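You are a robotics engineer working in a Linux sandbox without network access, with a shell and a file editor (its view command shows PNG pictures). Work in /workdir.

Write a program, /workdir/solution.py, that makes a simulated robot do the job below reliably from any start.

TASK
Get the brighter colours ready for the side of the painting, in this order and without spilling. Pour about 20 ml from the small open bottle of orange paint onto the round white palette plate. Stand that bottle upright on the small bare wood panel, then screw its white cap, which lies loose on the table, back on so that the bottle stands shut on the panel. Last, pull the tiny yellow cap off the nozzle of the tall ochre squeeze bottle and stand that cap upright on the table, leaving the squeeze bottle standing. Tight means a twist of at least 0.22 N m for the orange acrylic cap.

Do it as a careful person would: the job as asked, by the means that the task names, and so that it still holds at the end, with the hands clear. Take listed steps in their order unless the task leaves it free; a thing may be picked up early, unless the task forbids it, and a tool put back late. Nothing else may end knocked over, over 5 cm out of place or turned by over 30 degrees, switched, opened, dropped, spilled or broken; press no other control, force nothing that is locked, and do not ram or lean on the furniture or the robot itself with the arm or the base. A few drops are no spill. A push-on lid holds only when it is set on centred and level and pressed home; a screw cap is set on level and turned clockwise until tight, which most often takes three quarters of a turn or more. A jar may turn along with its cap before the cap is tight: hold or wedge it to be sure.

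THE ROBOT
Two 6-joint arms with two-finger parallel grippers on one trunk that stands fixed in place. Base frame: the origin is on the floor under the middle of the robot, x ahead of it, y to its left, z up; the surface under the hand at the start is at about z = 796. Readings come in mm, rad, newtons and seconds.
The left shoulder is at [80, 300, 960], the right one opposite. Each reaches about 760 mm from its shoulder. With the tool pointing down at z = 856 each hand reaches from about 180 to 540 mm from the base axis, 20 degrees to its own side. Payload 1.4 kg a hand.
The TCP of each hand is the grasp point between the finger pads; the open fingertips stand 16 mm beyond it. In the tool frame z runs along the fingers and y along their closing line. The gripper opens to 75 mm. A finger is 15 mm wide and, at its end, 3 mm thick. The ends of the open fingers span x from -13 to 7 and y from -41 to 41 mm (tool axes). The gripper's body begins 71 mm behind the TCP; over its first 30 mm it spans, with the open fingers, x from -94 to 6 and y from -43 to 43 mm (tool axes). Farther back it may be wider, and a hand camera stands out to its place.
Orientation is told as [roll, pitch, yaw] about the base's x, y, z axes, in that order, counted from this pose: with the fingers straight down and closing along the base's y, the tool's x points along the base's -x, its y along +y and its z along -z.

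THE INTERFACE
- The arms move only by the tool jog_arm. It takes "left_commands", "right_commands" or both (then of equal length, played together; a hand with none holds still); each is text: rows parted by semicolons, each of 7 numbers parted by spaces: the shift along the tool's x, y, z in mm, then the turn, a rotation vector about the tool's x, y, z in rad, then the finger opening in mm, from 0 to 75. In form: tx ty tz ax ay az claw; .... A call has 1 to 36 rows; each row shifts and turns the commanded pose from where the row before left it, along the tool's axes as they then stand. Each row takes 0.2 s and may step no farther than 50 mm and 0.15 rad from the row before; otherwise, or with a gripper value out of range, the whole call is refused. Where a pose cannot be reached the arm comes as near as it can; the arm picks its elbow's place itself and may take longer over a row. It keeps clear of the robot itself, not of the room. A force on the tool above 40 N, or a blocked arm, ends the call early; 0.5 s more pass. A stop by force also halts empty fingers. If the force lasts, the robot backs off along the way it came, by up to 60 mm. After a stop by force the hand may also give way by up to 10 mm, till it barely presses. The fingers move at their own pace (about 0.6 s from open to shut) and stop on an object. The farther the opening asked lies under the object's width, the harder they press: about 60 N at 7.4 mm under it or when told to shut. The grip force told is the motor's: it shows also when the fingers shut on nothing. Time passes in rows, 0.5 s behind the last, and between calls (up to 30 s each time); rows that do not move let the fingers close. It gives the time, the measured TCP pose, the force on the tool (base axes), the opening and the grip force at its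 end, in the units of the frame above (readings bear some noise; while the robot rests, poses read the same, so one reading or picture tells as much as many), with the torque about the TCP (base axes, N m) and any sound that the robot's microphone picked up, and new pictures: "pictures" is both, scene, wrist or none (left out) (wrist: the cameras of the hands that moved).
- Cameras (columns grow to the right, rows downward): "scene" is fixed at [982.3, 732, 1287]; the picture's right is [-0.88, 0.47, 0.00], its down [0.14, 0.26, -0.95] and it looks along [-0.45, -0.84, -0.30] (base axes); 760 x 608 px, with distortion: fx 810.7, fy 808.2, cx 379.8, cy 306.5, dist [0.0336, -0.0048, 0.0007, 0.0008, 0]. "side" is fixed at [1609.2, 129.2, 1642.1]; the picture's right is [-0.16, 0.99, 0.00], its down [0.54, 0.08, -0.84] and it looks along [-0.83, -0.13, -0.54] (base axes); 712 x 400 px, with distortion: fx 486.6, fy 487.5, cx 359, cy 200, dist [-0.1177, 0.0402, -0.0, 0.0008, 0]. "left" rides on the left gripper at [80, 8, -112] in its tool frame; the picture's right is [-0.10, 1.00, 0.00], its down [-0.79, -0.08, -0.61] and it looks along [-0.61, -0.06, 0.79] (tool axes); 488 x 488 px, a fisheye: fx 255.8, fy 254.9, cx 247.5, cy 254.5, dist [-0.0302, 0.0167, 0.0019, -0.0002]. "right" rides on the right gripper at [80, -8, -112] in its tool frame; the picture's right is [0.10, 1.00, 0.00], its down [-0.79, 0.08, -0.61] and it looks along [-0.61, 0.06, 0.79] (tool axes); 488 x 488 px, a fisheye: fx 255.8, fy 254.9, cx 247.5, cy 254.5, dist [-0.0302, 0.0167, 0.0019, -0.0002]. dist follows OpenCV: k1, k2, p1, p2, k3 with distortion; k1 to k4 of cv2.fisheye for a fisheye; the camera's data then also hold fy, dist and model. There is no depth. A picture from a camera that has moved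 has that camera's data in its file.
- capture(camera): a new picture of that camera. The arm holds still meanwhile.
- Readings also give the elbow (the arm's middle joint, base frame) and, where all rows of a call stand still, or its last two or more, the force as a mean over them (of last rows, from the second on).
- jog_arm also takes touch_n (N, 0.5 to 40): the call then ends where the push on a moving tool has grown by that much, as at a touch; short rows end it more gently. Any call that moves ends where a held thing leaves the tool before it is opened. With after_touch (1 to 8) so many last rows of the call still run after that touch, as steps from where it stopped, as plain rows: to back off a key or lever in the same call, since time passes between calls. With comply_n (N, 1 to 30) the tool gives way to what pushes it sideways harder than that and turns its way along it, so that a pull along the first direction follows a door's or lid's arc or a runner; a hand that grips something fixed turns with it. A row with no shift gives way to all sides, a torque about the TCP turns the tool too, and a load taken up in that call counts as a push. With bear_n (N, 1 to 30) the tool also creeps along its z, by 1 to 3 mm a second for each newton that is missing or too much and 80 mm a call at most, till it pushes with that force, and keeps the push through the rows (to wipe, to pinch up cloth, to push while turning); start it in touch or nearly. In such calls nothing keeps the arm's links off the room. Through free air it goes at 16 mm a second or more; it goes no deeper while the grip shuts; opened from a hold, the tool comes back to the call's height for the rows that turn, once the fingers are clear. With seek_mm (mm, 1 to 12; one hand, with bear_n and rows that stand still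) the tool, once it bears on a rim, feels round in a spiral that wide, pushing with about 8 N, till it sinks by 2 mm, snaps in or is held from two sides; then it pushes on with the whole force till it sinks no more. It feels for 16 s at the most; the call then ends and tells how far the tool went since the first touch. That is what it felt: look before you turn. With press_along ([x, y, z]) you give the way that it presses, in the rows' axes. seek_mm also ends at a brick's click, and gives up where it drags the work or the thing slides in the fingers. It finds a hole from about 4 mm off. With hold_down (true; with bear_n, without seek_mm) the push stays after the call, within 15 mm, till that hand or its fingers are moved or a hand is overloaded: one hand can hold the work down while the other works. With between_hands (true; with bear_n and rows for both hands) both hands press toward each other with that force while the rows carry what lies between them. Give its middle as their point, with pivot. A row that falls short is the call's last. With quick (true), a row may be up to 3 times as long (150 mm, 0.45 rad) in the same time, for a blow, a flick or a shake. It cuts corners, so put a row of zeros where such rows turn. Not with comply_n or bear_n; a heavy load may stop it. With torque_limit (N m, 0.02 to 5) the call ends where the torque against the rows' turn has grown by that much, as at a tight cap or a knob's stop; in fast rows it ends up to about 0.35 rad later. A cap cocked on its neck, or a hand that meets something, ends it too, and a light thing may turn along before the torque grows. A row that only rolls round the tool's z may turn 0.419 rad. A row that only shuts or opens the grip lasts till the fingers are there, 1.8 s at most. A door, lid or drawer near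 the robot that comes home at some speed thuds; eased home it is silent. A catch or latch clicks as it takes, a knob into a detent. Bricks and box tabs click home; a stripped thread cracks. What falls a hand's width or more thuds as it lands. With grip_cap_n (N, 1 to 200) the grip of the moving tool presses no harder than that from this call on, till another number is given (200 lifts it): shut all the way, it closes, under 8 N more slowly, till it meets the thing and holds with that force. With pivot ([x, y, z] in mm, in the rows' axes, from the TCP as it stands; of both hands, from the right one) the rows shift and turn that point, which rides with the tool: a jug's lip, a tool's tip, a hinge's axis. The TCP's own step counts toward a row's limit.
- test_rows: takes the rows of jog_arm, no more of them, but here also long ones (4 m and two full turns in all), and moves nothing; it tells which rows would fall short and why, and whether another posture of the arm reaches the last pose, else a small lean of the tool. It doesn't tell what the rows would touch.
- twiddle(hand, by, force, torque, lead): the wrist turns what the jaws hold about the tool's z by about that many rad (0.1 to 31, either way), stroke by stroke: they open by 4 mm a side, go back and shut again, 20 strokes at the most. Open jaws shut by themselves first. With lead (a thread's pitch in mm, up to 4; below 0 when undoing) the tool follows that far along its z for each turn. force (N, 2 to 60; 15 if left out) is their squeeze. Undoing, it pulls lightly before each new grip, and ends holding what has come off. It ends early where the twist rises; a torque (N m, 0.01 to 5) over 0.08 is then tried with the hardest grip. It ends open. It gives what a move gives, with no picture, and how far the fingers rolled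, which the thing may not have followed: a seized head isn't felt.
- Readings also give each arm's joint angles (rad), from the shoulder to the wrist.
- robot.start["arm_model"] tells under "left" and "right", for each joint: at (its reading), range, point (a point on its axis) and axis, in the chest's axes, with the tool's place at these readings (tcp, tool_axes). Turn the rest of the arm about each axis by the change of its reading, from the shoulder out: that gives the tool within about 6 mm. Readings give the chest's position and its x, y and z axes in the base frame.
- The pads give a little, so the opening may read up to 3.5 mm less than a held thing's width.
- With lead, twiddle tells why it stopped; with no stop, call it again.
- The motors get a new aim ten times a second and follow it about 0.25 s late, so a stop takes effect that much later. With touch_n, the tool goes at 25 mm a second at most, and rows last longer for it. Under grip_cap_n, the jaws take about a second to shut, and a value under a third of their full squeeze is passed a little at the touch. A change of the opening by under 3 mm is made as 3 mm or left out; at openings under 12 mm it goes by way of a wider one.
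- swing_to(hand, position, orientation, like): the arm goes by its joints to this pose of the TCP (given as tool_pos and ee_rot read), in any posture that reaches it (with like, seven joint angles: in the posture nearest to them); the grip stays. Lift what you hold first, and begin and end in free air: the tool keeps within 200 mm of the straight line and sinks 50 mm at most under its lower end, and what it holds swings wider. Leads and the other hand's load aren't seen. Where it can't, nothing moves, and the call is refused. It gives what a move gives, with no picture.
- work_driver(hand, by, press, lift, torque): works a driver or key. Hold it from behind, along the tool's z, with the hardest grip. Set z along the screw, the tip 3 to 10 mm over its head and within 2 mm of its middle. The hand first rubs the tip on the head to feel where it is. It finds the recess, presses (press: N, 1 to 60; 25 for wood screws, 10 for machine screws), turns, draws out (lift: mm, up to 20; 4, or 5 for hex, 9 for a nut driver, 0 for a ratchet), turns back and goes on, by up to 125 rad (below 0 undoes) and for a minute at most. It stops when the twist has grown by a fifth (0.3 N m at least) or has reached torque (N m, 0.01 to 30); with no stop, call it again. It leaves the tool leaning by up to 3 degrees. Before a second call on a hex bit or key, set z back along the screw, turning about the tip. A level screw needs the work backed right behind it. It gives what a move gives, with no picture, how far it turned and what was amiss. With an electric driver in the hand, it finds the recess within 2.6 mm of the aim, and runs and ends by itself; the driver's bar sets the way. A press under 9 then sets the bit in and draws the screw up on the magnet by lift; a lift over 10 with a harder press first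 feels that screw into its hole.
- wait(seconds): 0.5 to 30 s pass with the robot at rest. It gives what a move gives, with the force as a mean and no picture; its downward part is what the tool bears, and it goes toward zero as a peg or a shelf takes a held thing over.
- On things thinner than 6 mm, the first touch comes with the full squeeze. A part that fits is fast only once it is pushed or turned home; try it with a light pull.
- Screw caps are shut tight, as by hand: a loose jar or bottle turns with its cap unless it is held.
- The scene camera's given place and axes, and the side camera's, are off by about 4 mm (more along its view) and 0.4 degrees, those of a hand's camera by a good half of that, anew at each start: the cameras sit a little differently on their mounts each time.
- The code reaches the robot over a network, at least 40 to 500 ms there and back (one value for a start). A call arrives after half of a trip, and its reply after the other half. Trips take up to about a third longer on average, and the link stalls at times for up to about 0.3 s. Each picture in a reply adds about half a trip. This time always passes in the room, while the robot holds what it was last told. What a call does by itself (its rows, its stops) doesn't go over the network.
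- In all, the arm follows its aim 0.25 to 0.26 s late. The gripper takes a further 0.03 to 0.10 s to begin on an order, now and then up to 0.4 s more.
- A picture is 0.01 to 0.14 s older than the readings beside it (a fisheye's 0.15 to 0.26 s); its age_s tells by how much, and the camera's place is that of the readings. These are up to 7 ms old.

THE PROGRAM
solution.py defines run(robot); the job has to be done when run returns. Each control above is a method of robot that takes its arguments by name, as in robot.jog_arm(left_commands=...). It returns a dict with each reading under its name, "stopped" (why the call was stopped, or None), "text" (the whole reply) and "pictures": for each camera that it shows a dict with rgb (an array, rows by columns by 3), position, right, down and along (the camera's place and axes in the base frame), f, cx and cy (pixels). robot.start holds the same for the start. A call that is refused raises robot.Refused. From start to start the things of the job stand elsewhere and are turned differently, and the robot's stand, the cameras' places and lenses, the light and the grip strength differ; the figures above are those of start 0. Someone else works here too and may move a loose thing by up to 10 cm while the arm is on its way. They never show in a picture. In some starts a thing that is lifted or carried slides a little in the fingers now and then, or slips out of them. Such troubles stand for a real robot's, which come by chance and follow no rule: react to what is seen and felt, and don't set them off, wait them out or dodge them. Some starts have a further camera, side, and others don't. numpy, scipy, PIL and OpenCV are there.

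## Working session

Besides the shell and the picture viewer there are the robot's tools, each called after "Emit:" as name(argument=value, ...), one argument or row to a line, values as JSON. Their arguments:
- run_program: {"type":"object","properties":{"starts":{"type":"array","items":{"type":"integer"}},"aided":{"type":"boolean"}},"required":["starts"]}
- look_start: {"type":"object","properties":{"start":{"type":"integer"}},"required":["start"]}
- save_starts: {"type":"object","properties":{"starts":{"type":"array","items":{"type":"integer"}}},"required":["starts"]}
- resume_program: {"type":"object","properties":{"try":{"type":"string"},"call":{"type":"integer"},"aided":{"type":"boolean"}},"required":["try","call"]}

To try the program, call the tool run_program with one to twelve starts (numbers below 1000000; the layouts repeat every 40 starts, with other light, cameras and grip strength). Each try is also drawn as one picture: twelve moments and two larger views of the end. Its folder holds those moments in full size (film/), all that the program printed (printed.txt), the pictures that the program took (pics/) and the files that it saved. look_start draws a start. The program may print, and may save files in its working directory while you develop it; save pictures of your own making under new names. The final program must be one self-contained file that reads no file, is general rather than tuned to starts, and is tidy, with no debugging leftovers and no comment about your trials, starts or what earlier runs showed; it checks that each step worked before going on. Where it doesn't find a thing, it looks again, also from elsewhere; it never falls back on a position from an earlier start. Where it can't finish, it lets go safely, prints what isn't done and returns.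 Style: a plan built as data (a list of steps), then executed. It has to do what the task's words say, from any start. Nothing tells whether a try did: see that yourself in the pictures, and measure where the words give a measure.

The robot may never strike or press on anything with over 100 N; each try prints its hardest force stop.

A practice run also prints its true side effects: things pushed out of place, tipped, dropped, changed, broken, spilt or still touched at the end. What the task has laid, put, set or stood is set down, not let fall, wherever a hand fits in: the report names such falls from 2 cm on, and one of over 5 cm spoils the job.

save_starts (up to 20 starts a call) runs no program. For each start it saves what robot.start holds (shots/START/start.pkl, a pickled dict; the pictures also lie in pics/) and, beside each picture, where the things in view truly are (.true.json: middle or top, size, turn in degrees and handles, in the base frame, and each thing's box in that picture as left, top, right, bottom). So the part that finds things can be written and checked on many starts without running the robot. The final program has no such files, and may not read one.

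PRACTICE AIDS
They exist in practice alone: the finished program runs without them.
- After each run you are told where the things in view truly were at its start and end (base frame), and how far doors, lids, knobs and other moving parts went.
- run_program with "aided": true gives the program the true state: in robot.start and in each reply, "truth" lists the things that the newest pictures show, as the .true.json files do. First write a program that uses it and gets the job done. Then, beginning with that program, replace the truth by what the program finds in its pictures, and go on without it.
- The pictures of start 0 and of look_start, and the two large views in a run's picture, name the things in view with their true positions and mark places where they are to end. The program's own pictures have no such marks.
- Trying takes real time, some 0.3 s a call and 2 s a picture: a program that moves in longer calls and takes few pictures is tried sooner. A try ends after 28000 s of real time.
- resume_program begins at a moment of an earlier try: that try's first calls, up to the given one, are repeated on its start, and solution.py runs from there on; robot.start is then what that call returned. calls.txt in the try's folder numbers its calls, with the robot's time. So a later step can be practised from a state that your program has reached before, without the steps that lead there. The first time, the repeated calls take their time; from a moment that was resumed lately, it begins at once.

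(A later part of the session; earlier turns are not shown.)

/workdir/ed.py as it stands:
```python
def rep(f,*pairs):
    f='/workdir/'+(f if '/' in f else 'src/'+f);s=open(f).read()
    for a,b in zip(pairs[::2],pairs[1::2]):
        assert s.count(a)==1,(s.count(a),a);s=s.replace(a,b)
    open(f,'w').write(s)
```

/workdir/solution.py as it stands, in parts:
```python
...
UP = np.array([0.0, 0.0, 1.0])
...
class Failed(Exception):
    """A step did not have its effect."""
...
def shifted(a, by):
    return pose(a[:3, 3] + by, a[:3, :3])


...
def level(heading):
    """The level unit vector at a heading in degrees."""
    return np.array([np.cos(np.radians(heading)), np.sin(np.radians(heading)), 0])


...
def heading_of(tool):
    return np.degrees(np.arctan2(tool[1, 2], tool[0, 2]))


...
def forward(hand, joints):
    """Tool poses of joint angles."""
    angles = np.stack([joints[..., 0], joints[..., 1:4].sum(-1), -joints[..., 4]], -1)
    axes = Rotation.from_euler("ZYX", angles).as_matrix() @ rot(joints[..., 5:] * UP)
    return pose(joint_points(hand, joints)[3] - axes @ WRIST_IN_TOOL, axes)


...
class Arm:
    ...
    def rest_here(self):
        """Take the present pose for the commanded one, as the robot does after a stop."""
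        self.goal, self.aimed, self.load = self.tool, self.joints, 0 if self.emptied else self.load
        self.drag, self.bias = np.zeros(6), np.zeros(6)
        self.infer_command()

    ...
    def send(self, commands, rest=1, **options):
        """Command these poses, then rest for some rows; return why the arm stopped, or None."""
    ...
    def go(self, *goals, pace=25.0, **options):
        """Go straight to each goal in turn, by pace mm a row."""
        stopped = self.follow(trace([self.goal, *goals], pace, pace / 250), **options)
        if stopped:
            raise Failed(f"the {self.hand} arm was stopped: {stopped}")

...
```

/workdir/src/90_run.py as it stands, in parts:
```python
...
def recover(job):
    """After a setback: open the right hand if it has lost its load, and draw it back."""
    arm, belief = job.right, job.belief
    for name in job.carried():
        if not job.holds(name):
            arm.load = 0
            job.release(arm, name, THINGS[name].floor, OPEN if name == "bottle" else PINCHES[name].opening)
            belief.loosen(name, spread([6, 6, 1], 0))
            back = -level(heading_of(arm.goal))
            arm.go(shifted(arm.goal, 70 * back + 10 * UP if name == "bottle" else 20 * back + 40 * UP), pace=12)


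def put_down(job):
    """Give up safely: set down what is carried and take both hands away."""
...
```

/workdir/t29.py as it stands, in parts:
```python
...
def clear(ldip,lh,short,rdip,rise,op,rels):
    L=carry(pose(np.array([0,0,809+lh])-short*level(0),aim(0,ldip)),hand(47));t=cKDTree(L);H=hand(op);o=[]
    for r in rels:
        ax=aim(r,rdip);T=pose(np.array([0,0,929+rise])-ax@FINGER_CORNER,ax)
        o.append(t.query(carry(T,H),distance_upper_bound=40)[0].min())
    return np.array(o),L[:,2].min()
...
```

```bash
cd /workdir; rm -rf src_bak38; cp -r src src_bak38; python3 - <<'E'
from ed import rep
rep('src/90_run.py',
'''    """After a setback: open the right hand if it has lost its load, and draw it back."""''',
'''    """After a setback: open and draw back a hand that has lost its load, or lift a held bottle clear."""''',
'''            arm.go(shifted(arm.goal, 70 * back + 10 * UP if name == "bottle" else 20 * back + 40 * UP), pace=12)
''',
'''            arm.go(shifted(arm.goal, 70 * back + 10 * UP if name == "bottle" else 20 * back + 40 * UP), pace=12)
        elif name == "bottle":                          # at a stop the arm sags under it
            arm.go(shifted(arm.goal, 35 * UP - 15 * level(heading_of(arm.goal))), pace=12)
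''')
E
cat > dev/sag.py <<'E'

_lean, _sagged = lean_over_plate, []
def lean_over_plate(job):
    pouring = _lean(job)
    if not _sagged:
        _sagged.append(1)
        arm = job.right
        arm.go(shifted(arm.goal, -10 * UP), pace=10)
        arm.send([forward("right", arm.joints)], rest=3)
        arm.rest_here()
        raise Failed("injected stop")
    return pouring
E
./build.sh dev/sag.py; sed -n '/^def recover/,/^def put_down/p' solution.py; cat build.sh
```

```text
1971 solution.py
def recover(job):
    """After a setback: open and draw back a hand that has lost its load, or lift a held bottle clear."""
    arm, belief = job.right, job.belief
    for name in job.carried():
        if not job.holds(name):
            arm.load = 0
            job.release(arm, name, THINGS[name].floor, OPEN if name == "bottle" else PINCHES[name].opening)
            belief.loosen(name, spread([6, 6, 1], 0))
            back = -level(heading_of(arm.goal))
            arm.go(shifted(arm.goal, 70 * back + 10 * UP if name == "bottle" else 20 * back + 40 * UP), pace=12)
        elif name == "bottle":                          # at a stop the arm sags under it
            arm.go(shifted(arm.goal, 35 * UP - 15 * level(heading_of(arm.goal))), pace=12)


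def put_down(job):
#!/bin/bash
# build.sh [clean | extra files...]
cd /workdir
if [ "$1" = clean ]; then cat src/*.py > solution.py; else cat src/*.py "$@" dev/trace.py > solution.py; fi
python3 -m py_compile solution.py && wc -l solution.py
```

Emit:
run_program(
  starts=[9,12,30],
  aided=true,
)

```text
start 9: the program ran to its end; ended at 421 s after 257 calls; force stops 0; side effects: none; picture: runs/043_start9/film.png
truly, at the start (base frame, mm): orange acrylic bottle middle [403.0, 18.0, 871.0], turned -56.0 degrees; palette plate middle [800.0, -152.0, 816.0], turned -90.0 degrees; bare wood panel middle [527.0, -205.0, 804.0], turned 91.0 degrees; yellow paint squeeze bottle middle [655.0, -262.0, 903.0], turned -90.0 degrees; orange acrylic cap middle [500.0, -310.0, 808.0], turned -90.0 degrees; green flat brush middle [452.0, 407.0, 810.0], turned 28.0 degrees; nozzle cap middle [655.0, -262.0, 1005.0], turned -90.0 degrees; taped painting middle [670.0, 208.0, 802.0], turned -92.0 degrees; paper towel roll middle [691.0, -363.0, 939.0], turned -90.0 degrees; roll's loose sheet middle [689.0, -398.0, 940.0], its own corners [[732.0, -357.0, 801.0], [636.0, -388.0, 800.0], [627.0, -379.0, 1076.0], [726.0, -346.0, 1078.0]], 7% lying open; black pencil middle [605.0, 538.0, 804.0], turned 4.0 degrees; red tube plug middle [546.0, 596.0, 810.0], turned 12.0 degrees; gesso jar lid middle [488.0, 638.0, 829.0], turned -90.0 degrees; gesso jar middle [488.0, 638.0, 816.0], turned -90.0 degrees; clear brush guard middle [617.0, 582.0, 806.0], turned 13.0 degrees; brown pointed brush middle [623.0, 614.0, 808.0], turned -168.0 degrees
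truly, at the end (base frame, mm): orange acrylic bottle middle [531.0, -198.0, 875.0], turned -165.0 degrees; palette plate middle [805.0, -158.0, 816.0], turned -86.0 degrees; bare wood panel middle [528.0, -205.0, 804.0], turned 91.0 degrees; yellow paint squeeze bottle middle [655.0, -262.0, 903.0], turned -90.0 degrees; green flat brush middle [452.0, 407.0, 810.0], turned 28.0 degrees; orange acrylic cap middle [531.0, -198.0, 937.0], turned -6.0 degrees; nozzle cap middle [502.0, -312.0, 805.0], turned -15.0 degrees; paper towel roll middle [691.0, -363.0, 939.0], turned -90.0 degrees; taped painting middle [670.0, 208.0, 802.0], turned -92.0 degrees; roll's loose sheet middle [689.0, -398.0, 940.0], its own corners [[732.0, -357.0, 801.0], [636.0, -388.0, 800.0], [627.0, -379.0, 1076.0], [726.0, -346.0, 1078.0]], 7% lying open; black pencil middle [605.0, 538.0, 804.0], turned 4.0 degrees; red tube plug middle [546.0, 596.0, 810.0], turned 12.0 degrees; clear brush guard middle [617.0, 582.0, 806.0], turned 13.0 degrees; brown pointed brush middle [623.0, 614.0, 808.0], turned -168.0 degrees; clear brush tube middle [621.0, 613.0, 810.0], turned 12.0 degrees; pink eraser middle [575.0, 654.0, 806.0], turned -76.0 degrees
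truly, parts that move: pail's wire loop turns from 0 (shut) to 85 (open) degrees: -0 at the start, -0 to -0 on the way, -0 at the end
  (call 21) Could not take the orange bottle: the right arm was stopped: stopped in row 8 (right hand): the held thing left the tool; the commanded pose is now the measured one.
  (call 39) Could not pour 20 ml on the plate: the right arm was stopped: stopped in row 5 (right hand): the held thing left the tool; the commanded pose is now the measured one.
  (call 63) Could not pour 20 ml on the plate: injected stop.
About 21 ml of paint lie on the plate.
The white cap is tight: it stood a twist of 0.62 N m.
All done.

start 12: the program ran to its end; ended at 365 s after 229 calls; force stops 0; side effects: none; picture: runs/043_start12/film.png
truly, at the start (base frame, mm): orange acrylic bottle middle [520.0, -20.0, 871.0], turned -90.0 degrees; palette plate middle [800.0, -152.0, 816.0], turned -90.0 degrees; bare wood panel middle [480.0, -185.0, 804.0], turned 169.0 degrees; yellow paint squeeze bottle middle [634.0, -222.0, 903.0], turned -175.0 degrees; orange acrylic cap middle [500.0, -310.0, 808.0], turned -90.0 degrees; green flat brush middle [452.0, 407.0, 810.0], turned 28.0 degrees; nozzle cap middle [634.0, -222.0, 1005.0], turned -175.0 degrees; taped painting middle [670.0, 208.0, 802.0], turned -92.0 degrees; paper towel roll middle [691.0, -363.0, 939.0], turned -90.0 degrees; roll's loose sheet middle [689.0, -398.0, 940.0], its own corners [[732.0, -357.0, 801.0], [636.0, -388.0, 800.0], [627.0, -379.0, 1076.0], [726.0, -346.0, 1078.0]], 7% lying open; black pencil middle [605.0, 538.0, 804.0], turned 4.0 degrees; red tube plug middle [546.0, 596.0, 810.0], turned 12.0 degrees; gesso jar lid middle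 [488.0, 638.0, 829.0], turned -90.0 degrees; gesso jar middle [488.0, 638.0, 816.0], turned -90.0 degrees; clear brush guard middle [617.0, 582.0, 806.0], turned 13.0 degrees; brown pointed brush middle [623.0, 614.0, 808.0], turned -168.0 degrees
truly, at the end (base frame, mm): orange acrylic bottle middle [483.0, -181.0, 875.0], turned -88.0 degrees; palette plate middle [804.0, -156.0, 816.0], turned -87.0 degrees; bare wood panel middle [481.0, -185.0, 804.0], turned 169.0 degrees; yellow paint squeeze bottle middle [634.0, -223.0, 903.0], turned -175.0 degrees; orange acrylic cap middle [483.0, -181.0, 937.0], turned 16.0 degrees; green flat brush middle [452.0, 407.0, 810.0], turned 28.0 degrees; nozzle cap middle [501.0, -311.0, 805.0], turned -119.0 degrees; paper towel roll middle [691.0, -363.0, 939.0], turned -90.0 degrees; taped painting middle [670.0, 208.0, 802.0], turned -92.0 degrees; roll's loose sheet middle [689.0, -398.0, 940.0], its own corners [[732.0, -357.0, 801.0], [636.0, -388.0, 800.0], [627.0, -379.0, 1076.0], [726.0, -346.0, 1078.0]], 7% lying open; black pencil middle [605.0, 538.0, 804.0], turned 4.0 degrees; red tube plug middle [546.0, 596.0, 810.0], turned 12.0 degrees; gesso jar lid middle [488.0, 638.0, 829.0], turned -90.0 degrees; gesso jar middle [488.0, 638.0, 816.0], turned -90.0 degrees; clear brush guard middle [617.0, 582.0, 806.0], turned 13.0 degrees; brown pointed brush middle [623.0, 614.0, 808.0], turned -168.0 degrees
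truly, parts that move: pail's wire loop turns from 0 (shut) to 85 (open) degrees: -0 at the start, -0 to -0 on the way, -0 at the end
  (call 34) Could not pour 20 ml on the plate: injected stop.
About 19 ml of paint lie on the plate.
The white cap is tight: it stood a twist of 0.75 N m.
All done.

start 30: the program ran to its end; ended at 372 s after 231 calls; force stops 0; side effects: none; picture: runs/043_start30/film.png
truly, at the start (base frame, mm): orange acrylic bottle middle [418.0, -38.0, 871.0], turned 63.0 degrees; palette plate middle [800.0, -202.0, 816.0], turned -90.0 degrees; bare wood panel middle [517.0, -229.0, 804.0], turned -100.0 degrees; yellow paint squeeze bottle middle [580.0, -365.0, 903.0], turned 58.0 degrees; green flat brush middle [452.0, 357.0, 810.0], turned 28.0 degrees; orange acrylic cap middle [500.0, -360.0, 808.0], turned -90.0 degrees; nozzle cap middle [580.0, -365.0, 1005.0], turned 58.0 degrees; black pencil middle [605.0, 488.0, 804.0], turned 4.0 degrees; red tube plug middle [546.0, 546.0, 810.0], turned 12.0 degrees; gesso jar lid middle [488.0, 588.0, 829.0], turned -90.0 degrees; gesso jar middle [488.0, 588.0, 816.0], turned -90.0 degrees; taped painting middle [670.0, 158.0, 802.0], turned -92.0 degrees; paper towel roll middle [691.0, -413.0, 939.0], turned -90.0 degrees; clear brush guard middle [617.0, 532.0, 806.0], turned 13.0 degrees; roll's loose sheet middle [689.0, -448.0, 940.0], its own corners [[732.0, -407.0, 801.0], [636.0, -438.0, 800.0], [627.0, -429.0, 1076.0], [726.0, -396.0, 1078.0]], 7% lying open; brown pointed brush middle [623.0, 564.0, 808.0], turned -168.0 degrees
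truly, at the end (base frame, mm): orange acrylic bottle middle [497.0, -212.0, 875.0], turned 15.0 degrees; palette plate middle [802.0, -199.0, 816.0], turned -87.0 degrees; bare wood panel middle [517.0, -229.0, 804.0], turned -100.0 degrees; yellow paint squeeze bottle middle [580.0, -365.0, 903.0], turned 58.0 degrees; orange acrylic cap middle [497.0, -212.0, 937.0], turned 66.0 degrees; green flat brush middle [452.0, 357.0, 810.0], turned 28.0 degrees; nozzle cap middle [486.0, -362.0, 805.0], turned 83.0 degrees; black pencil middle [605.0, 488.0, 804.0], turned 4.0 degrees; red tube plug middle [546.0, 546.0, 810.0], turned 12.0 degrees; gesso jar middle [488.0, 588.0, 816.0], turned -90.0 degrees; paper towel roll middle [691.0, -413.0, 939.0], turned -90.0 degrees; taped painting middle [670.0, 158.0, 802.0], turned -92.0 degrees; clear brush guard middle [617.0, 532.0, 806.0], turned 13.0 degrees; roll's loose sheet middle [689.0, -448.0, 940.0], its own corners [[732.0, -407.0, 801.0], [636.0, -438.0, 800.0], [627.0, -429.0, 1076.0], [726.0, -396.0, 1078.0]], 7% lying open; brown pointed brush middle [623.0, 564.0, 808.0], turned -168.0 degrees; clear brush tube middle [621.0, 563.0, 810.0], turned 12.0 degrees
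truly, parts that move: pail's wire loop turns from 0 (shut) to 85 (open) degrees: -0 at the start, -0 to -0 on the way, -0 at the end
  (call 34) Could not pour 20 ml on the plate: injected stop.
About 19 ml of paint lie on the plate.
The white cap is tight: it stood a twist of 0.62 N m.
All done.
```

```bash
cd /workdir; cp clean_038.py solution.py; cat dev/trace.py | head -90; for s in 12 30; do grep -n "injected" -B8 -A22 runs/043_start$s/trace.txt | cut -c1-200; echo; done
```

```text
# ======== practice only ========
import pickle as _pk, threading as _th, os as _os, sys as _sys, faulthandler as _fh, time as _tm, traceback as _tb, copy as _cp
np.set_printoptions(suppress=True,precision=1,linewidth=200)
_NAMES={'bottle':'orange acrylic bottle','squeeze':'yellow paint squeeze bottle','cap':'orange acrylic cap','panel':'bare wood panel','plate':'palette plate','roll':'paper towel roll','tip':'nozzle cap','pail':'water pail'}
_LOG=[];_TRUTH={};_J=[None];_N=[0];_BASE=[0];_OUT=[]
def _p(*a): _OUT.append(' '.join(str(x) for x in a))
class _Spy:
    def __init__(s,r): s._r=r;s.start=r.start;s.Refused=r.Refused;s._note('start',{},r.start)
    def _note(s,k,kw,r):
        for t in r.get('truth',[]) or []: _TRUTH[t['name']]=t
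        r=dict(r)
        if 'pictures' in r: r['pictures']={n:{**p,'rgb':cv2.imencode('.png',p['rgb'])[1]} for n,p in r['pictures'].items()}
        _LOG.append(('call',k,kw,r))
    def __getattr__(s,k):
        def f(**kw):
            r=getattr(s._r,k)(**kw);_N[0]+=1;s._note(k,kw,r);return r
        return f
def _wrap(cls,name,after):
    f=getattr(cls,name)
    def g(self,*a,**k):
        r=f(self,*a,**k);after(self,r,*a,**k);return r
    setattr(cls,name,g)
def _a_send(s,r,*a,**k):
    qc=solve(s.hand,s.command)[0];_LOG.append(('send',s.hand,qc,s.joints,s.drag.copy(),s.load,r))
    _p(' #%d'%_N[0],s.hand[0],'t',s.reply['time'],'tcp',s.tool[:3,3],'cmd-q',np.degrees(qc-s.joints),'gap',s.gap,'F',s.reply[s.hand+'_wrist_force'],'M',s.reply[s.hand+'_wrist_torque'],{a:b for a,b in k.items() if a!='rest'} or '',r or '')
_wrap(Arm,'send',_a_send)
def _a_go(s,r,*g,**k): _OUT[-1]+=' off %s'%(difference(g[-1],s.tool)*[1,1,1,57.3,57.3,57.3])
_wrap(Arm,'go',_a_go)
_fuse=Belief.fuse
def _fuse2(s,view,name,fit,floor,gate=25.):
    m=difference(fit.pose,s.seen(view,name))*[1,1,1,57.3,57.3,57.3];r=_fuse(s,view,name,fit,floor,gate)
    _p('   fuse #%d'%_N[0],view.name,name,'share %.2f n %d'%(fit.share,fit.count),m,'' if r else 'REJECTED');_LOG.append(('fuse',_N[0],view.name,name,fit,r));return r
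Belief.fuse=_fuse2
def _a_notice(s,r,view,name):
    if not r:_p('   notice #%d'%_N[0],view.name,name,'no',[(round(o.weight,2),o.fit.pose[:2,3].round().tolist()) for o in s.sightings[name] if o.view is view])
_wrap(Sight,'notice',_a_notice)
_wrap(Belief,'put',lambda s,r,name,place,*a,**k:_p('   put',name,place[:3,3],a[1:] or k))
_wrap(Space,'route',lambda s,r,*a,**k:_p('   route',[x[:3,3].round().tolist() for x in r]))
_init=Job.__init__
def _init2(s,r): _J[0]=s;_init(s,r)
Job.__init__=_init2
def _errors():
    b=_J[0].belief;o=[]
    for n in b.base:
        t=_TRUTH.get(_NAMES.get(n))
        if t and 'centre' in t: o.append('%s %s'%(n,(b.at(n)-t['centre']).round().astype(int).tolist()))
    return ' '.join(o)
def _stepper(title,step):
    def f(job,**k):
        st={a:v for a,v in vars(job).items() if a not in('robot','arms','left','right','space','sight')}
        arms={h:{a:v for a,v in vars(m).items() if a not in('robot','belief','reply')} for h,m in job.arms.items()}
        _LOG.append(('state',title,_N[0],_pk.dumps(({a:(vars(v) if a=='belief' else v) for a,v in st.items()},arms,set(job.sight.sure)))))
        _p('==',title,'call',_N[0]);t=_tm.time();c=_N[0]
        try: return step(job,**k)
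        except Failed as e: _p('FAILED',e);print('  (call %d)'%_N[0],end=' ');raise
        finally:
            _p('-- err',_errors(),'| %.0fs'%(_tm.time()-t),*[h[0]+str(np.degrees(job.belief.part(h+' joints'))) for h in HANDS])
    return f
PLAN=[Step(p[0],_stepper(*p[:2]),*p[2:]) for p in PLAN]
_run=run
def _save():
    open('trace.txt','w').write('\n'.join(_OUT)+'\n');_pk.dump([tuple(tuple(v) if isinstance(v,Fit) else v for v in e) for e in _LOG],open('log.pkl','wb'))
def run(robot,_limit=2400):
    def bark():
        print('WATCHDOG',flush=True);_save();_fh.dump_traceback(file=_sys.__stderr__);_os._exit(3)
    for x in(_LOG,_OUT,_TRUTH):x.clear()
    _N[0]=_BASE[0];tm=_th.Timer(_limit,bark);tm.daemon=True;tm.start()
    try: _run(_Spy(robot))
    except Exception: print(_tb.format_exc()[-1200:]);_p(_tb.format_exc())
    finally: tm.cancel();_save()
_pop=paint_on_plate
def paint_on_plate(job,view):
    r=_pop(job,view);_p('   paint',r and round(r,1),'lean %.1f'%lean(job.belief.place('bottle')));return r
def lean(a): return np.degrees(np.arccos(np.clip(a[2,2],-1,1)))
115-   fuse #30 right bottle share 0.94 n 82 [-0.6  0.1  0.3 -0.1 -0.3 -0.3] 
116-   fuse #30 right plate share 1.00 n 51 [-13.    4.2   1.9   1.2  -0.4  -0.1] 
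117- #31 r t 42.7 tcp [769.8 -77.9 919.8] cmd-q [-0.1  0.1 -1.  -3.1 -0.   1. ] gap 46.9 F [-4.6, -0.5, 2.0] M [-0.06, 0.13, -0.06]   off [ 1.1 -0.4 -3.2 -0.1  0.3  0.2]
118-   fuse #32 right room share 0.20 n 59 [ 0.  -0.   0.   2.5 -0.4  0.4] 
119-   fuse #32 right bottle share 0.95 n 83 [ 0.1  0.1  0.4 -0.1 -0.4 -0.5] 
120-   fuse #32 right plate share 1.00 n 72 [-0.1  0.2  1.7 -0.8  0.1  0. ] 
121- #33 r t 44.6 tcp [771.8 -77.9 911. ] cmd-q [-0.3 -0.3 -1.1 -3.1  0.5  1.3] gap 46.9 F [-8.6, -2.2, 0.8] M [-0.07, 0.08, -0.02]   off [-0.9 -0.4 -4.4  0.   0.7  0.2]
122- #34 r t 46.0 tcp [769.  -77.8 894.7] cmd-q [-0.1 -0.2 -0.8 -1.8  0.   0.4] gap 46.9 F [-0.5, 1.1, -1.4] M [0.01, -0.05, -0.02]  
123:FAILED injected stop
124--- err bottle [-9, 2, 0] squeeze [-10, -3, 4] plate [-8, -1, 8] panel [-9, -5, 1] pail [-10, -12, 0] roll [-3, -5, 0] cap [-9, -5, 2] | 62s l[-0. -0. -0. -0.  0. -0.] r[ 0.2 -0.   0.2  1.8  0.4 -3
125- #35 r t 47.7 tcp [755.3 -78.3 913.1] cmd-q [ 0.3 -3.6  0.7 -4.1 -0.5  0.7] gap 46.9 F [8.0, 1.0, -4.8] M [0.01, -0.01, 0.04]   off [-1.3  0.7 16.6  0.3 -1.5 -0. ]
126-== take the orange bottle call 35
127--- err bottle [-10, 4, 2] squeeze [-10, -3, 4] plate [-12, 2, 8] panel [-9, -5, 1] pail [-10, -12, 0] roll [-3, -5, 0] cap [-9, -5, 2] | 0s l[-0. -0. -0. -0.  0. -0.] r[ 0.2 -0.   0.2  1.8  0.4 -3
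128-== pour 20 ml on the plate call 35
129-   fuse #36 right room share 0.18 n 61 [-0.   0.   0.  -0.6  0.7  0. ] 
130-   fuse #36 right plate share 0.97 n 86 [ 1.2  1.4  2.1  0.1 -0.4 -0.3] 
131-   fuse #37 right room share 0.19 n 63 [ 0.  -0.   0.  -0.7  0.2  0.1] 
132-   fuse #37 right bottle share 0.94 n 81 [-0.2  0.  -0.1  0.  -0.2 -0.3] 
133-   fuse #38 scene squeeze share 0.67 n 65 [ 2.   4.  -3.1  1.  -0.5 -0. ] 
134-   route [[765.0, -93.0, 936.0]]
135- #39 r t 51.4 tcp [767.9 -92.6 932.6] cmd-q [-0.1 -1.4  0.2 -3.2 -0.1  0.6] gap 46.9 F [-7.2, -2.4, -0.5] M [0.04, -0.09, 0.01]   off [-2.5 -0.1  3.8  0.3 -0.4  0.3]
136- #40 r t 52.9 tcp [767.7 -92.6 926.3] cmd-q [-0.2 -2.1  1.1 -4.   0.2  0.3] gap 46.9 F [-4.1, -1.9, -1.3] M [0.01, -0.04, 0.04]   off [-2.3 -0.1 10.1  0.4 -0.9  0.2]
137-   fuse #41 right room share 0.22 n 62 [-0.   0.   0.   0.1 -0.9  4.7] REJECTED
138-   fuse #41 right bottle share 0.95 n 83 [-0.6 -0.2 -0.1 -0.1  0.1  0.1] 
139-   fuse #41 right plate share 1.00 n 63 [ 3.  -3.5 -0.9 -0.1 -0.3 -0. ] 
140- #42 r t 55.8 tcp [768.3 -84.6 905.9] cmd-q [-0.2 -0.6 -1.2 -4.2  0.3  1.4] gap 46.9 F [1.1, 0.7, 0.0] M [-0.13, 0.1, -0.01]   off [ 0.4  1.3 10.6  0.9 -1.3  0.2]
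141-   fuse #43 right room share 0.20 n 65 [ 0.  -0.   0.  -0.1  0.2 -0.9] 
142-   fuse #43 right bottle share 0.94 n 81 [ 0.1  0.   0.1  0.  -0.1 -0.1] 
143-   fuse #43 right plate share 0.98 n 87 [-0.2  0.   0.1  0.6 -0.2 -0.2] 
144- #44 r t 57.6 tcp [768.4 -83.8 908.9] cmd-q [ 0.1 -2.6 -0.4 -4.4 -0.2  1.1] gap 46.9 F [3.1, 1.0, -2.5] M [-0.11, 0.13, 0.01]   off [ 0.2  0.5  7.6  0.1 -0.8 -0.1]
145- #45 r t 59.1 tcp [767.6 -84.5 908.1] cmd-q [ 0.2 -1.4 -1.  -3.7 -0.3  1. ] gap 46.9 F [3.5, 1.4, -0.4] M [-0.08, 0.05, 0.02]   off [ 1.1  1.1  8.4 -0.  -0.  -0. ]

113-   fuse #29 right plate share 0.95 n 44 [-8.6 -3.   2.7  1.  -1.3 -0.3] 
114- #30 r t 42.9 tcp [ 761.5 -150.1  920.1] cmd-q [-0.2 -0.1 -0.3 -3.2  0.4  1.2] gap 46.1 F [-0.1, -0.1, 0.8] M [-0.11, 0.04, -0.04]   off [-0.7  0.6 -3.2  0.2  0.4  0.2]
115-   fuse #31 right room share 0.21 n 62 [-0.  -0.   0.   0.2 -1.4  1.3] 
116-   fuse #31 right bottle share 0.93 n 85 [ 0.1  0.2 -0.2 -0.  -0.3 -0.4] 
117-   fuse #31 right plate share 1.00 n 65 [-5.5  2.   0.   0.2 -0.3  0. ] 
118- #32 r t 44.8 tcp [ 761.6 -151.1  915.4] cmd-q [-0.1 -0.4 -0.  -3.3  0.6  1. ] gap 46.1 F [1.8, 1.6, -0.3] M [-0.04, 0.05, -0.02]   off [-0.8  1.5  1.7 -0.1 -0.2  0.3]
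119- #33 r t 46.4 tcp [ 762.  -150.5  908.5] cmd-q [-0.1 -0.3 -0.8 -3.2  0.2  0.9] gap 46.1 F [-8.3, -0.6, 1.1] M [-0.08, 0.04, -0.04]   off [-1.3  0.9 -1.4 -0.2  0.2  0.1]
120- #34 r t 47.9 tcp [ 760.3 -150.8  894.4] cmd-q [-0.  -0.3 -0.1 -2.3 -0.   0.7] gap 46.1 F [-2.5, -0.7, -0.4] M [-0.03, -0.03, 0.03]  
121:FAILED injected stop
122--- err bottle [-10, 3, 3] squeeze [-12, 1, 4] plate [-10, 1, 9] panel [-10, -1, 2] pail [-2, -6, 0] roll [-3, -19, 0] cap [-10, -1, 0] | 81s l[-0.  0. -0.  0.  0.  0.] r[-0.4 -0.   0.3  2.8  1.1  
123- #35 r t 49.6 tcp [ 744.1 -154.2  911.2] cmd-q [-0.2 -3.  -0.4 -2.9  0.2  0.5] gap 46.1 F [5.9, 1.7, -4.7] M [-0.02, -0.05, -0.03]   off [ 1.7  0.1 18.2  0.1 -2.1 -0. ]
124-== take the orange bottle call 35
125--- err bottle [-11, 2, 4] squeeze [-12, 1, 4] plate [-12, -2, 9] panel [-10, -1, 2] pail [-2, -6, 0] roll [-3, -19, 0] cap [-10, -1, 0] | 0s l[-0.  0. -0.  0.  0.  0.] r[-0.4 -0.   0.3  2.8  1.1  
126-== pour 20 ml on the plate call 35
127-   fuse #36 right room share 0.19 n 58 [ 0.  -0.   0.  -0.2 -1.1  0.3] 
128-   fuse #36 right plate share 0.95 n 81 [-0.5  3.   2.2  0.3 -0.   0.4] 
129-   fuse #37 right room share 0.19 n 60 [ 0.  -0.   0.  -0.  -0.2  1.3] 
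130-   fuse #37 right bottle share 0.96 n 88 [-0.2  0.1  0.3 -0.  -0.3 -0.3] 
131-   fuse #38 scene squeeze share 0.76 n 88 [-3.  -2.2 -1.5 -0.2  0.1 -0. ] 
132-   route [[768.0, -175.0, 938.0]]
133- #39 r t 53.6 tcp [ 766.8 -175.1  926.7] cmd-q [-0.  -1.1 -1.2 -2.8 -0.3  0.4] gap 46.1 F [-2.1, -0.1, 0.0] M [-0.02, 0.0, 0.04]   off [ 1.3  0.1 10.9  0.3 -1.1 -0.5]
134- #40 r t 55.1 tcp [ 767.5 -177.2  924.3] cmd-q [-0.  -1.1 -1.4 -2.8  0.1  0.7] gap 46.1 F [-4.2, 0.1, -0.3] M [-0.08, 0.01, 0.01]   off [ 0.6  2.1 13.3  0.5 -1.5  0.3]
135-   fuse #41 right room share 0.17 n 47 [-0.  -0.   0.   3.4 -0.5 -1.3] REJECTED
136-   fuse #41 right bottle share 0.96 n 86 [-0.4 -0.3 -0.3 -0.   0.2  0.2] 
137-   fuse #41 right plate share 0.86 n 40 [-0.7 -0.   0.3  0.6 -0.6 -0.2] 
138- #42 r t 58.0 tcp [ 767.2 -166.8  906.4] cmd-q [-0.1 -0.7 -0.9 -3.8  0.2  1. ] gap 46.1 F [0.6, 0.4, 0.6] M [-0.08, 0.07, 0.02]   off [ 1.8  1.2 10.7  0.2 -1.2 -0. ]
139-   fuse #43 right room share 0.18 n 54 [ 0.   0.   0.   0.1 -1.   0.5] 
140-   fuse #43 right bottle share 0.93 n 83 [ 0.3 -0.1  0.  -0.  -0.3 -0.4] 
141-   fuse #43 right plate share 1.00 n 65 [-2.1  2.7 -0.6  0.1 -0.2 -0.1] 
142- #44 r t 60.0 tcp [ 767.6 -165.5  910.3] cmd-q [ 0.1 -1.2 -1.  -3.9  0.2  0.8] gap 46.1 F [-2.4, -0.7, 0.6] M [-0.09, 0.06, -0.05]   off [ 1.3  0.   6.8 -0.1 -0.8 -0. ]
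143- #45 r t 61.5 tcp [ 767.7 -164.6  909.6] cmd-q [ 0.  -0.7 -1.8 -3.7  0.2  0.6] gap 46.1 F [-7.4, -0.9, 1.2] M [-0.06, 0.07, 0.06]   off [ 1.2 -0.8  7.5 -0.1 -0.3  0. ]
```

```bash
cd /workdir; python3 - <<'E'
from ed import rep
rep('src/90_run.py','arm.go(shifted(arm.goal, 35 * UP - 15 * level(heading_of(arm.goal))), pace=12)','arm.go(shifted(arm.goal, 50 * UP), pace=12)')
E
./build.sh dev/sag.py; grep -n "left the tool" -B3 -A6 runs/043_start9/trace.txt | cut -c1-210
```

```text
1971 solution.py
93-   fuse #19 right bottle share 0.93 n 112 [ 0.1  0.6  1.  -1.  -0.4 -0.1] 
94- #20 r t 28.9 tcp [391.1  14.1 888.4] cmd-q [ 0.1  0.3 -0.1 -0.3 -0.1  0.3] gap 46.4 F [0.8, 0.2, 0.3] M [0.04, 0.03, 0.11] {'grip_cap_n': 45} 
95-   put bottle [391.2  14.6 871.1] ('right',)
96: #21 r t 31.4 tcp [396.8  18.  973.6] cmd-q [-0.  0.  0. -0. -0.  0.] gap 30.0 F [0.6, -0.5, -1.2] M [0.0, 0.05, -0.06]  stopped in row 8 (right hand): the held thing left the tool; the commanded pose is now
97:FAILED the right arm was stopped: stopped in row 8 (right hand): the held thing left the tool; the commanded pose is now the measured one
98--- err bottle [1, -5, 84] squeeze [-8, -2, 5] plate [-7, -1, 9] panel [-9, -3, 2] roll [1, -9, 0] cap [-8, -5, 0] | 16s l[-0. -0. -0. -0. -0.  0.] r[ 0.1  0.3  0.1  2.6 -0.6  0.1]
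99- #22 r t 33.5 tcp [397.   17.6 973.3] cmd-q [ 0.1 -0.   0.  -0.1 -0.1  0. ] gap 75.1 F [0.2, -0.3, 0.0] M [-0.02, -0.01, -0.03] {'grip_cap_n': 20} 
100-   put bottle [397.8  18.4 871.5] {}
101- #23 r t 35.7 tcp [389.5 -51.  981.8] cmd-q [-0.4 -0.6  0.2  0.6  0.3 -0.3] gap 75.1 F [3.7, 2.0, 0.2] M [-0.03, 0.02, -0.05]   off [ 1.  -0.8  1.8  0.1 -0.2  0.2]
102-== take the orange bottle call 23
103-   fuse #24 right right share 0.97 n 114 [-0.2  0.3  0.4  0.2 -0.  -0.1] 
--
132-   fuse #37 right bottle share 0.91 n 87 [-0.  -0.3  0.  -0.5 -0.2 -0. ] 
133-   fuse #38 scene squeeze share 0.90 n 131 [-11.4 -11.6  -6.5  -2.    1.7  -0.1] 
134-   route [[763.0, -114.0, 939.0]]
135: #39 r t 53.5 tcp [444.6   4.5 969.2] cmd-q [-0.  0.  0.  0.  0. -0.] gap 0.0 F [0.6, 0.5, -0.4] M [0.0, -0.03, -0.04]  stopped in row 5 (right hand): the held thing left the tool; the commanded pose is now
136:FAILED the right arm was stopped: stopped in row 5 (right hand): the held thing left the tool; the commanded pose is now the measured one
137--- err bottle [12, -18, 82] squeeze [-8, -3, 5] plate [-6, -2, 9] panel [-9, -4, 2] roll [1, -9, 0] cap [-7, -5, 0] | 20s l[-0. -0. -0. -0. -0.  0.] r[ 0.1  0.4  0.   2.7 -0.6  0.1]
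138- #40 r t 55.8 tcp [444.8   4.1 969.3] cmd-q [ 0.1 -0.1  0.1  0.  -0.3  0. ] gap 74.8 F [-1.0, 0.2, 0.0] M [0.01, 0.0, -0.03] {'grip_cap_n': 20} 
139-   put bottle [444.    5.8 871.5] {}
140- #41 r t 58.0 tcp [428.1 -61.7 977.8] cmd-q [-0.4 -1.   0.2  1.8  0.5 -1.1] gap 74.8 F [2.2, 2.0, -0.9] M [-0.02, 0.0, -0.08]   off [-0.2 -1.9  1.5 -0.3 -0.1  0.3]
141-== take the orange bottle call 41
142-   fuse #42 right right share 0.96 n 113 [-0.6  0.2 -0.   0.2  0.2 -0. ] 
```

Emit:
run_program(
  starts=[12,30],
  aided=true,
)

```text
start 12: the program ran to its end; ended at 348 s after 218 calls; force stops 0; side effects: none; picture: runs/044_start12/film.png
truly, at the start (base frame, mm): orange acrylic bottle middle [520.0, -20.0, 871.0], turned -90.0 degrees; palette plate middle [800.0, -152.0, 816.0], turned -90.0 degrees; bare wood panel middle [480.0, -185.0, 804.0], turned 169.0 degrees; yellow paint squeeze bottle middle [634.0, -222.0, 903.0], turned -175.0 degrees; orange acrylic cap middle [500.0, -310.0, 808.0], turned -90.0 degrees; green flat brush middle [452.0, 407.0, 810.0], turned 28.0 degrees; nozzle cap middle [634.0, -222.0, 1005.0], turned -175.0 degrees; taped painting middle [670.0, 208.0, 802.0], turned -92.0 degrees; paper towel roll middle [691.0, -363.0, 939.0], turned -90.0 degrees; roll's loose sheet middle [689.0, -398.0, 940.0], its own corners [[732.0, -357.0, 801.0], [636.0, -388.0, 800.0], [627.0, -379.0, 1076.0], [726.0, -346.0, 1078.0]], 7% lying open; black pencil middle [605.0, 538.0, 804.0], turned 4.0 degrees; red tube plug middle [546.0, 596.0, 810.0], turned 12.0 degrees; gesso jar lid middle [488.0, 638.0, 829.0], turned -90.0 degrees; gesso jar middle [488.0, 638.0, 816.0], turned -90.0 degrees; clear brush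 guard middle [617.0, 582.0, 806.0], turned 13.0 degrees; brown pointed brush middle [623.0, 614.0, 808.0], turned -168.0 degrees
truly, at the end (base frame, mm): orange acrylic bottle middle [486.0, -174.0, 875.0], turned -86.0 degrees; palette plate middle [800.0, -153.0, 816.0], turned -90.0 degrees; bare wood panel middle [481.0, -184.0, 804.0], turned 169.0 degrees; yellow paint squeeze bottle middle [633.0, -222.0, 903.0], turned -176.0 degrees; orange acrylic cap middle [486.0, -174.0, 937.0], turned 15.0 degrees; green flat brush middle [452.0, 407.0, 810.0], turned 28.0 degrees; nozzle cap middle [503.0, -312.0, 805.0], turned -134.0 degrees; paper towel roll middle [691.0, -363.0, 939.0], turned -90.0 degrees; taped painting middle [670.0, 208.0, 802.0], turned -92.0 degrees; roll's loose sheet middle [689.0, -398.0, 940.0], its own corners [[732.0, -357.0, 801.0], [636.0, -388.0, 800.0], [627.0, -379.0, 1076.0], [726.0, -346.0, 1078.0]], 7% lying open; black pencil middle [605.0, 538.0, 804.0], turned 4.0 degrees; red tube plug middle [546.0, 596.0, 810.0], turned 12.0 degrees; gesso jar lid middle [488.0, 638.0, 829.0], turned -90.0 degrees; gesso jar middle [488.0, 638.0, 816.0], turned -90.0 degrees; clear brush guard middle [617.0, 582.0, 806.0], turned 13.0 degrees; brown pointed brush middle [623.0, 614.0, 808.0], turned -168.0 degrees
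truly, parts that move: pail's wire loop turns from 0 (shut) to 85 (open) degrees: -0 at the start, -0 to -0 on the way, -0 at the end
  (call 32) Could not pour 20 ml on the plate: injected stop.
About 21 ml of paint lie on the plate.
The white cap is tight: it stood a twist of 0.63 N m.
All done.

start 30: the program ran to its end; ended at 384 s after 240 calls; force stops 0; side effects: none; picture: runs/044_start30/film.png
truly, at the start (base frame, mm): orange acrylic bottle middle [418.0, -38.0, 871.0], turned 63.0 degrees; palette plate middle [800.0, -202.0, 816.0], turned -90.0 degrees; bare wood panel middle [517.0, -229.0, 804.0], turned -100.0 degrees; yellow paint squeeze bottle middle [580.0, -365.0, 903.0], turned 58.0 degrees; green flat brush middle [452.0, 357.0, 810.0], turned 28.0 degrees; orange acrylic cap middle [500.0, -360.0, 808.0], turned -90.0 degrees; nozzle cap middle [580.0, -365.0, 1005.0], turned 58.0 degrees; black pencil middle [605.0, 488.0, 804.0], turned 4.0 degrees; red tube plug middle [546.0, 546.0, 810.0], turned 12.0 degrees; gesso jar lid middle [488.0, 588.0, 829.0], turned -90.0 degrees; gesso jar middle [488.0, 588.0, 816.0], turned -90.0 degrees; taped painting middle [670.0, 158.0, 802.0], turned -92.0 degrees; paper towel roll middle [691.0, -413.0, 939.0], turned -90.0 degrees; clear brush guard middle [617.0, 532.0, 806.0], turned 13.0 degrees; roll's loose sheet middle [689.0, -448.0, 940.0], its own corners [[732.0, -407.0, 801.0], [636.0, -438.0, 800.0], [627.0, -429.0, 1076.0], [726.0, -396.0, 1078.0]], 7% lying open; brown pointed brush middle [623.0, 564.0, 808.0], turned -168.0 degrees
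truly, at the end (base frame, mm): orange acrylic bottle middle [499.0, -211.0, 875.0], turned -48.0 degrees; palette plate middle [800.0, -202.0, 816.0], turned -90.0 degrees; bare wood panel middle [517.0, -229.0, 804.0], turned -100.0 degrees; yellow paint squeeze bottle middle [579.0, -365.0, 903.0], turned 58.0 degrees; orange acrylic cap middle [499.0, -211.0, 937.0], turned 78.0 degrees; green flat brush middle [452.0, 357.0, 810.0], turned 28.0 degrees; nozzle cap middle [485.0, -362.0, 805.0], turned 82.0 degrees; black pencil middle [605.0, 488.0, 804.0], turned 4.0 degrees; red tube plug middle [546.0, 546.0, 810.0], turned 12.0 degrees; paper towel roll middle [691.0, -413.0, 939.0], turned -90.0 degrees; taped painting middle [670.0, 158.0, 802.0], turned -92.0 degrees; clear brush guard middle [617.0, 532.0, 806.0], turned 13.0 degrees; roll's loose sheet middle [689.0, -448.0, 940.0], its own corners [[732.0, -407.0, 801.0], [636.0, -438.0, 800.0], [627.0, -429.0, 1076.0], [726.0, -396.0, 1078.0]], 7% lying open; brown pointed brush middle [623.0, 564.0, 808.0], turned -168.0 degrees; clear brush tube middle [621.0, 563.0, 810.0], turned 12.0 degrees; pink eraser middle [575.0, 604.0, 806.0], turned -76.0 degrees
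truly, parts that move: pail's wire loop turns from 0 (shut) to 85 (open) degrees: -0 at the start, -0 to -0 on the way, -0 at the end
  (call 35) Could not pour 20 ml on the plate: injected stop.
About 19 ml of paint lie on the plate.
The white cap is tight: it stood a twist of 0.82 N m.
All done.
```

```bash
cd /workdir; cp clean_038.py solution.py; for s in 12 30; do grep -n "injected" -B2 -A24 runs/044_start$s/trace.txt | grep -v fuse | cut -c1-190; echo; done
```

```text
117- #31 r t 40.9 tcp [771.7 -72.8 912. ] cmd-q [-0.3 -0.1  0.  -3.5  0.5  1. ] gap 46.2 F [0.8, 0.0, 0.4] M [-0.08, 0.11, -0.03]   off [-0.7 -0.7 -4.4 -0.1  0.5  0.1]
118- #32 r t 42.4 tcp [770.2 -72.2 894. ] cmd-q [-0.1 -0.5  0.1 -2.7 -0.1  0.4] gap 46.2 F [-2.4, -0.4, -1.4] M [-0.03, -0.03, 0.02]  
119:FAILED injected stop
120--- err bottle [-8, 0, 1] squeeze [-11, -3, 4] plate [-8, -3, 8] panel [-9, -6, 1] pail [-10, -12, 0] roll [-3, -5, 0] cap [-9, -6, 2] | 39s l[-0. -0. -0. -0.  0. -0.] r[ 0.1 -0.   0.2  2
121- #33 r t 44.3 tcp [768.1 -73.2 922.8] cmd-q [ 0.  -3.  -1.2 -2.2  0.   0.7] gap 46.2 F [6.3, 2.2, -4.6] M [0.01, -0.09, -0.01]   off [ 2.1  1.  21.1  0.5 -1.8 -0. ]
122-== take the orange bottle call 33
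123--- err bottle [-8, 0, 3] squeeze [-11, -3, 4] plate [-8, -2, 8] panel [-9, -6, 1] pail [-10, -12, 0] roll [-3, -5, 0] cap [-9, -6, 2] | 0s l[-0. -0. -0. -0.  0. -0.] r[ 0.1 -0.   0.2  2.
124-== pour 20 ml on the plate call 33
129-   notice #36 scene squeeze no []
130-   route [[766.0, -96.0, 939.0]]
131- #37 r t 48.2 tcp [764.2 -96.2 922.7] cmd-q [ 0.2 -3.1 -1.2 -2.8 -0.3  0.4] gap 46.2 F [-0.2, -0.5, -4.1] M [0.05, -0.1, 0.02]   off [ 1.4  0.2 16.2  0.5 -1.6 -0.2]
132- #38 r t 49.7 tcp [764.3 -95.9 925. ] cmd-q [ 0.1 -1.3 -1.7 -2.4  0.1  0.5] gap 46.2 F [6.9, 1.2, -3.5] M [0.01, 0.14, 0.06]   off [ 1.3 -0.1 13.9  0.6 -1.3  0.1]
133- #39 r t 51.3 tcp [764.4 -96.  924.9] cmd-q [ 0.1 -1.3 -1.7 -2.4  0.   0.5] gap 46.2 F [-3.5, -1.9, -2.5] M [0.03, 0.05, 0.04]   off [ 1.2 -0.  14.   0.6 -1.3  0.1]
137- #41 r t 54.2 tcp [766.6 -87.3 925.2] cmd-q [-0.3  0.9 -2.  -2.6  0.3  1.4] gap 46.2 F [-1.1, -1.0, 0.6] M [-0.15, 0.09, 0.0]   off [ 2.4 -0.5 -7.4  0.1  0.7 -0.1]
141- #43 r t 56.0 tcp [769.6 -87.6 917.9] cmd-q [-0.   0.4 -2.1 -1.7  0.1  1.3] gap 46.2 F [-7.9, -2.2, 0.7] M [-0.09, -0.03, 0.03]   off [-0.6 -0.4  0.1 -0.   0.1  0.2]
142- #44 r t 57.9 tcp [769.8 -88.5 918. ] cmd-q [-0.   0.3 -2.1 -1.7  0.2  1.2] gap 46.2 F [-3.9, -1.5, 0.7] M [-0.11, -0.02, 0.05] {'pictures': 'wrist'} 
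143-   paint 0.0 lean 64.1

120- #34 r t 47.0 tcp [ 762.4 -159.8  913.2] cmd-q [ 0.1 -0.1 -0.9 -3.3 -0.3  0.9] gap 46.3 F [-3.2, -0.9, 0.5] M [-0.07, 0.05, -0.03]   off [-0.4  0.2 -5.7 -0.2  0.5 -0.1]
121- #35 r t 48.5 tcp [ 760.8 -160.1  901.2] cmd-q [-0.  -0.2 -0.1 -2.1  0.1  0.3] gap 46.3 F [0.0, -0.1, -0.2] M [-0.01, -0.04, -0.01]  
122:FAILED injected stop
123--- err bottle [-9, 4, 2] squeeze [-13, 1, 4] plate [-10, 2, 10] panel [-11, 1, 2] pail [-2, -6, 0] roll [1, -11, 0] cap [-11, 0, 0] | 60s l[-0.  0. -0.  0.  0.  0.] r[-0.4 -0.1  0.2  2.9
124- #36 r t 50.4 tcp [ 759.8 -159.7  929.6] cmd-q [-0.  -3.3 -1.1 -3.4 -0.   0.9] gap 46.3 F [-0.8, 0.4, -4.4] M [0.02, -0.07, 0.01]   off [ 1.  -0.3 21.6  0.4 -2.5 -0.1]
125-== take the orange bottle call 36
126--- err bottle [-11, 4, 6] squeeze [-13, 1, 4] plate [-10, 2, 10] panel [-11, 1, 2] pail [-2, -6, 0] roll [1, -11, 0] cap [-11, 0, 0] | 0s l[-0.  0. -0.  0.  0.  0.] r[-0.4 -0.1  0.2  2.9
127-== pour 20 ml on the plate call 36
132-   notice #39 scene squeeze no []
133-   route [[765.0, -160.0, 938.0]]
134- #40 r t 54.5 tcp [ 763.3 -160.5  923.4] cmd-q [ 0.4 -2.9 -0.7 -3.3 -0.6  0.6] gap 46.3 F [-1.0, 0.0, -3.3] M [-0.01, -0.08, 0.03]   off [ 1.2  0.1 15.   0.6 -1.7 -0.7]
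135- #41 r t 56.0 tcp [ 764.3 -161.4  924.1] cmd-q [ 0.2 -1.5 -1.  -3.1  0.1  0.7] gap 46.3 F [1.6, -0.2, -2.9] M [-0.09, 0.01, 0.03]   off [ 0.3  1.1 14.2  0.6 -1.6  0.2]
136- #42 r t 57.5 tcp [ 764.3 -161.   924.3] cmd-q [ 0.2 -1.5 -1.  -3.   0.1  0.7] gap 46.3 F [4.5, 0.8, -2.3] M [-0.12, -0.01, 0.07]   off [ 0.3  0.7 14.   0.6 -1.5  0.2]
140- #44 r t 60.5 tcp [ 763.4 -150.4  919.4] cmd-q [-0.4  0.1 -0.9 -3.1  0.9  1. ] gap 46.3 F [-0.8, 0.4, -0.3] M [-0.07, 0.04, -0.03]   off [ 1.9 -0.9 -1.9 -0.1  0.3  0.3]
144- #46 r t 62.8 tcp [ 765.3 -150.4  919.5] cmd-q [-0.2 -0.  -1.7 -2.7  0.2  0.5] gap 46.3 F [-6.8, -1.1, -0.4] M [-0.07, -0.03, 0.0] {'pictures': 'wrist'} 
145-   paint 0.0 lean 64.2
146- #47 r t 64.9 tcp [ 765.6 -150.3  918.2] cmd-q [-0.3 -0.  -1.7 -2.8  0.4  1. ] gap 46.3 F [-6.6, -0.6, 0.5] M [-0.12, 0.06, -0.02] {'pictures': 'wrist'} 
```

```bash
cd /workdir; ./build.sh clean; diff clean_038.py solution.py; cp solution.py clean_045.py; awk 'length>120' solution.py | wc -l; grep -n -i -E "truth|pickle|open\(|debug|trial run|start [0-9]|TODO" solution.py | head; python3 -m pyflakes solution.py 2>&1 | head -5
```

```text
1883 solution.py
1833c1833
<     """After a setback: open the right hand if it has lost its load, and draw it back."""
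---
>     """After a setback: open and draw back a hand that has lost its load, or lift a held bottle clear."""
1841a1842,1843
>         elif name == "bottle":                          # at a stop the arm sags under it
>             arm.go(shifted(arm.goal, 50 * UP), pace=12)
0
3:The arms' readings are some degrees off the truth, so a Kalman filter learns the joint
python3.13: No module named pyflakes
```

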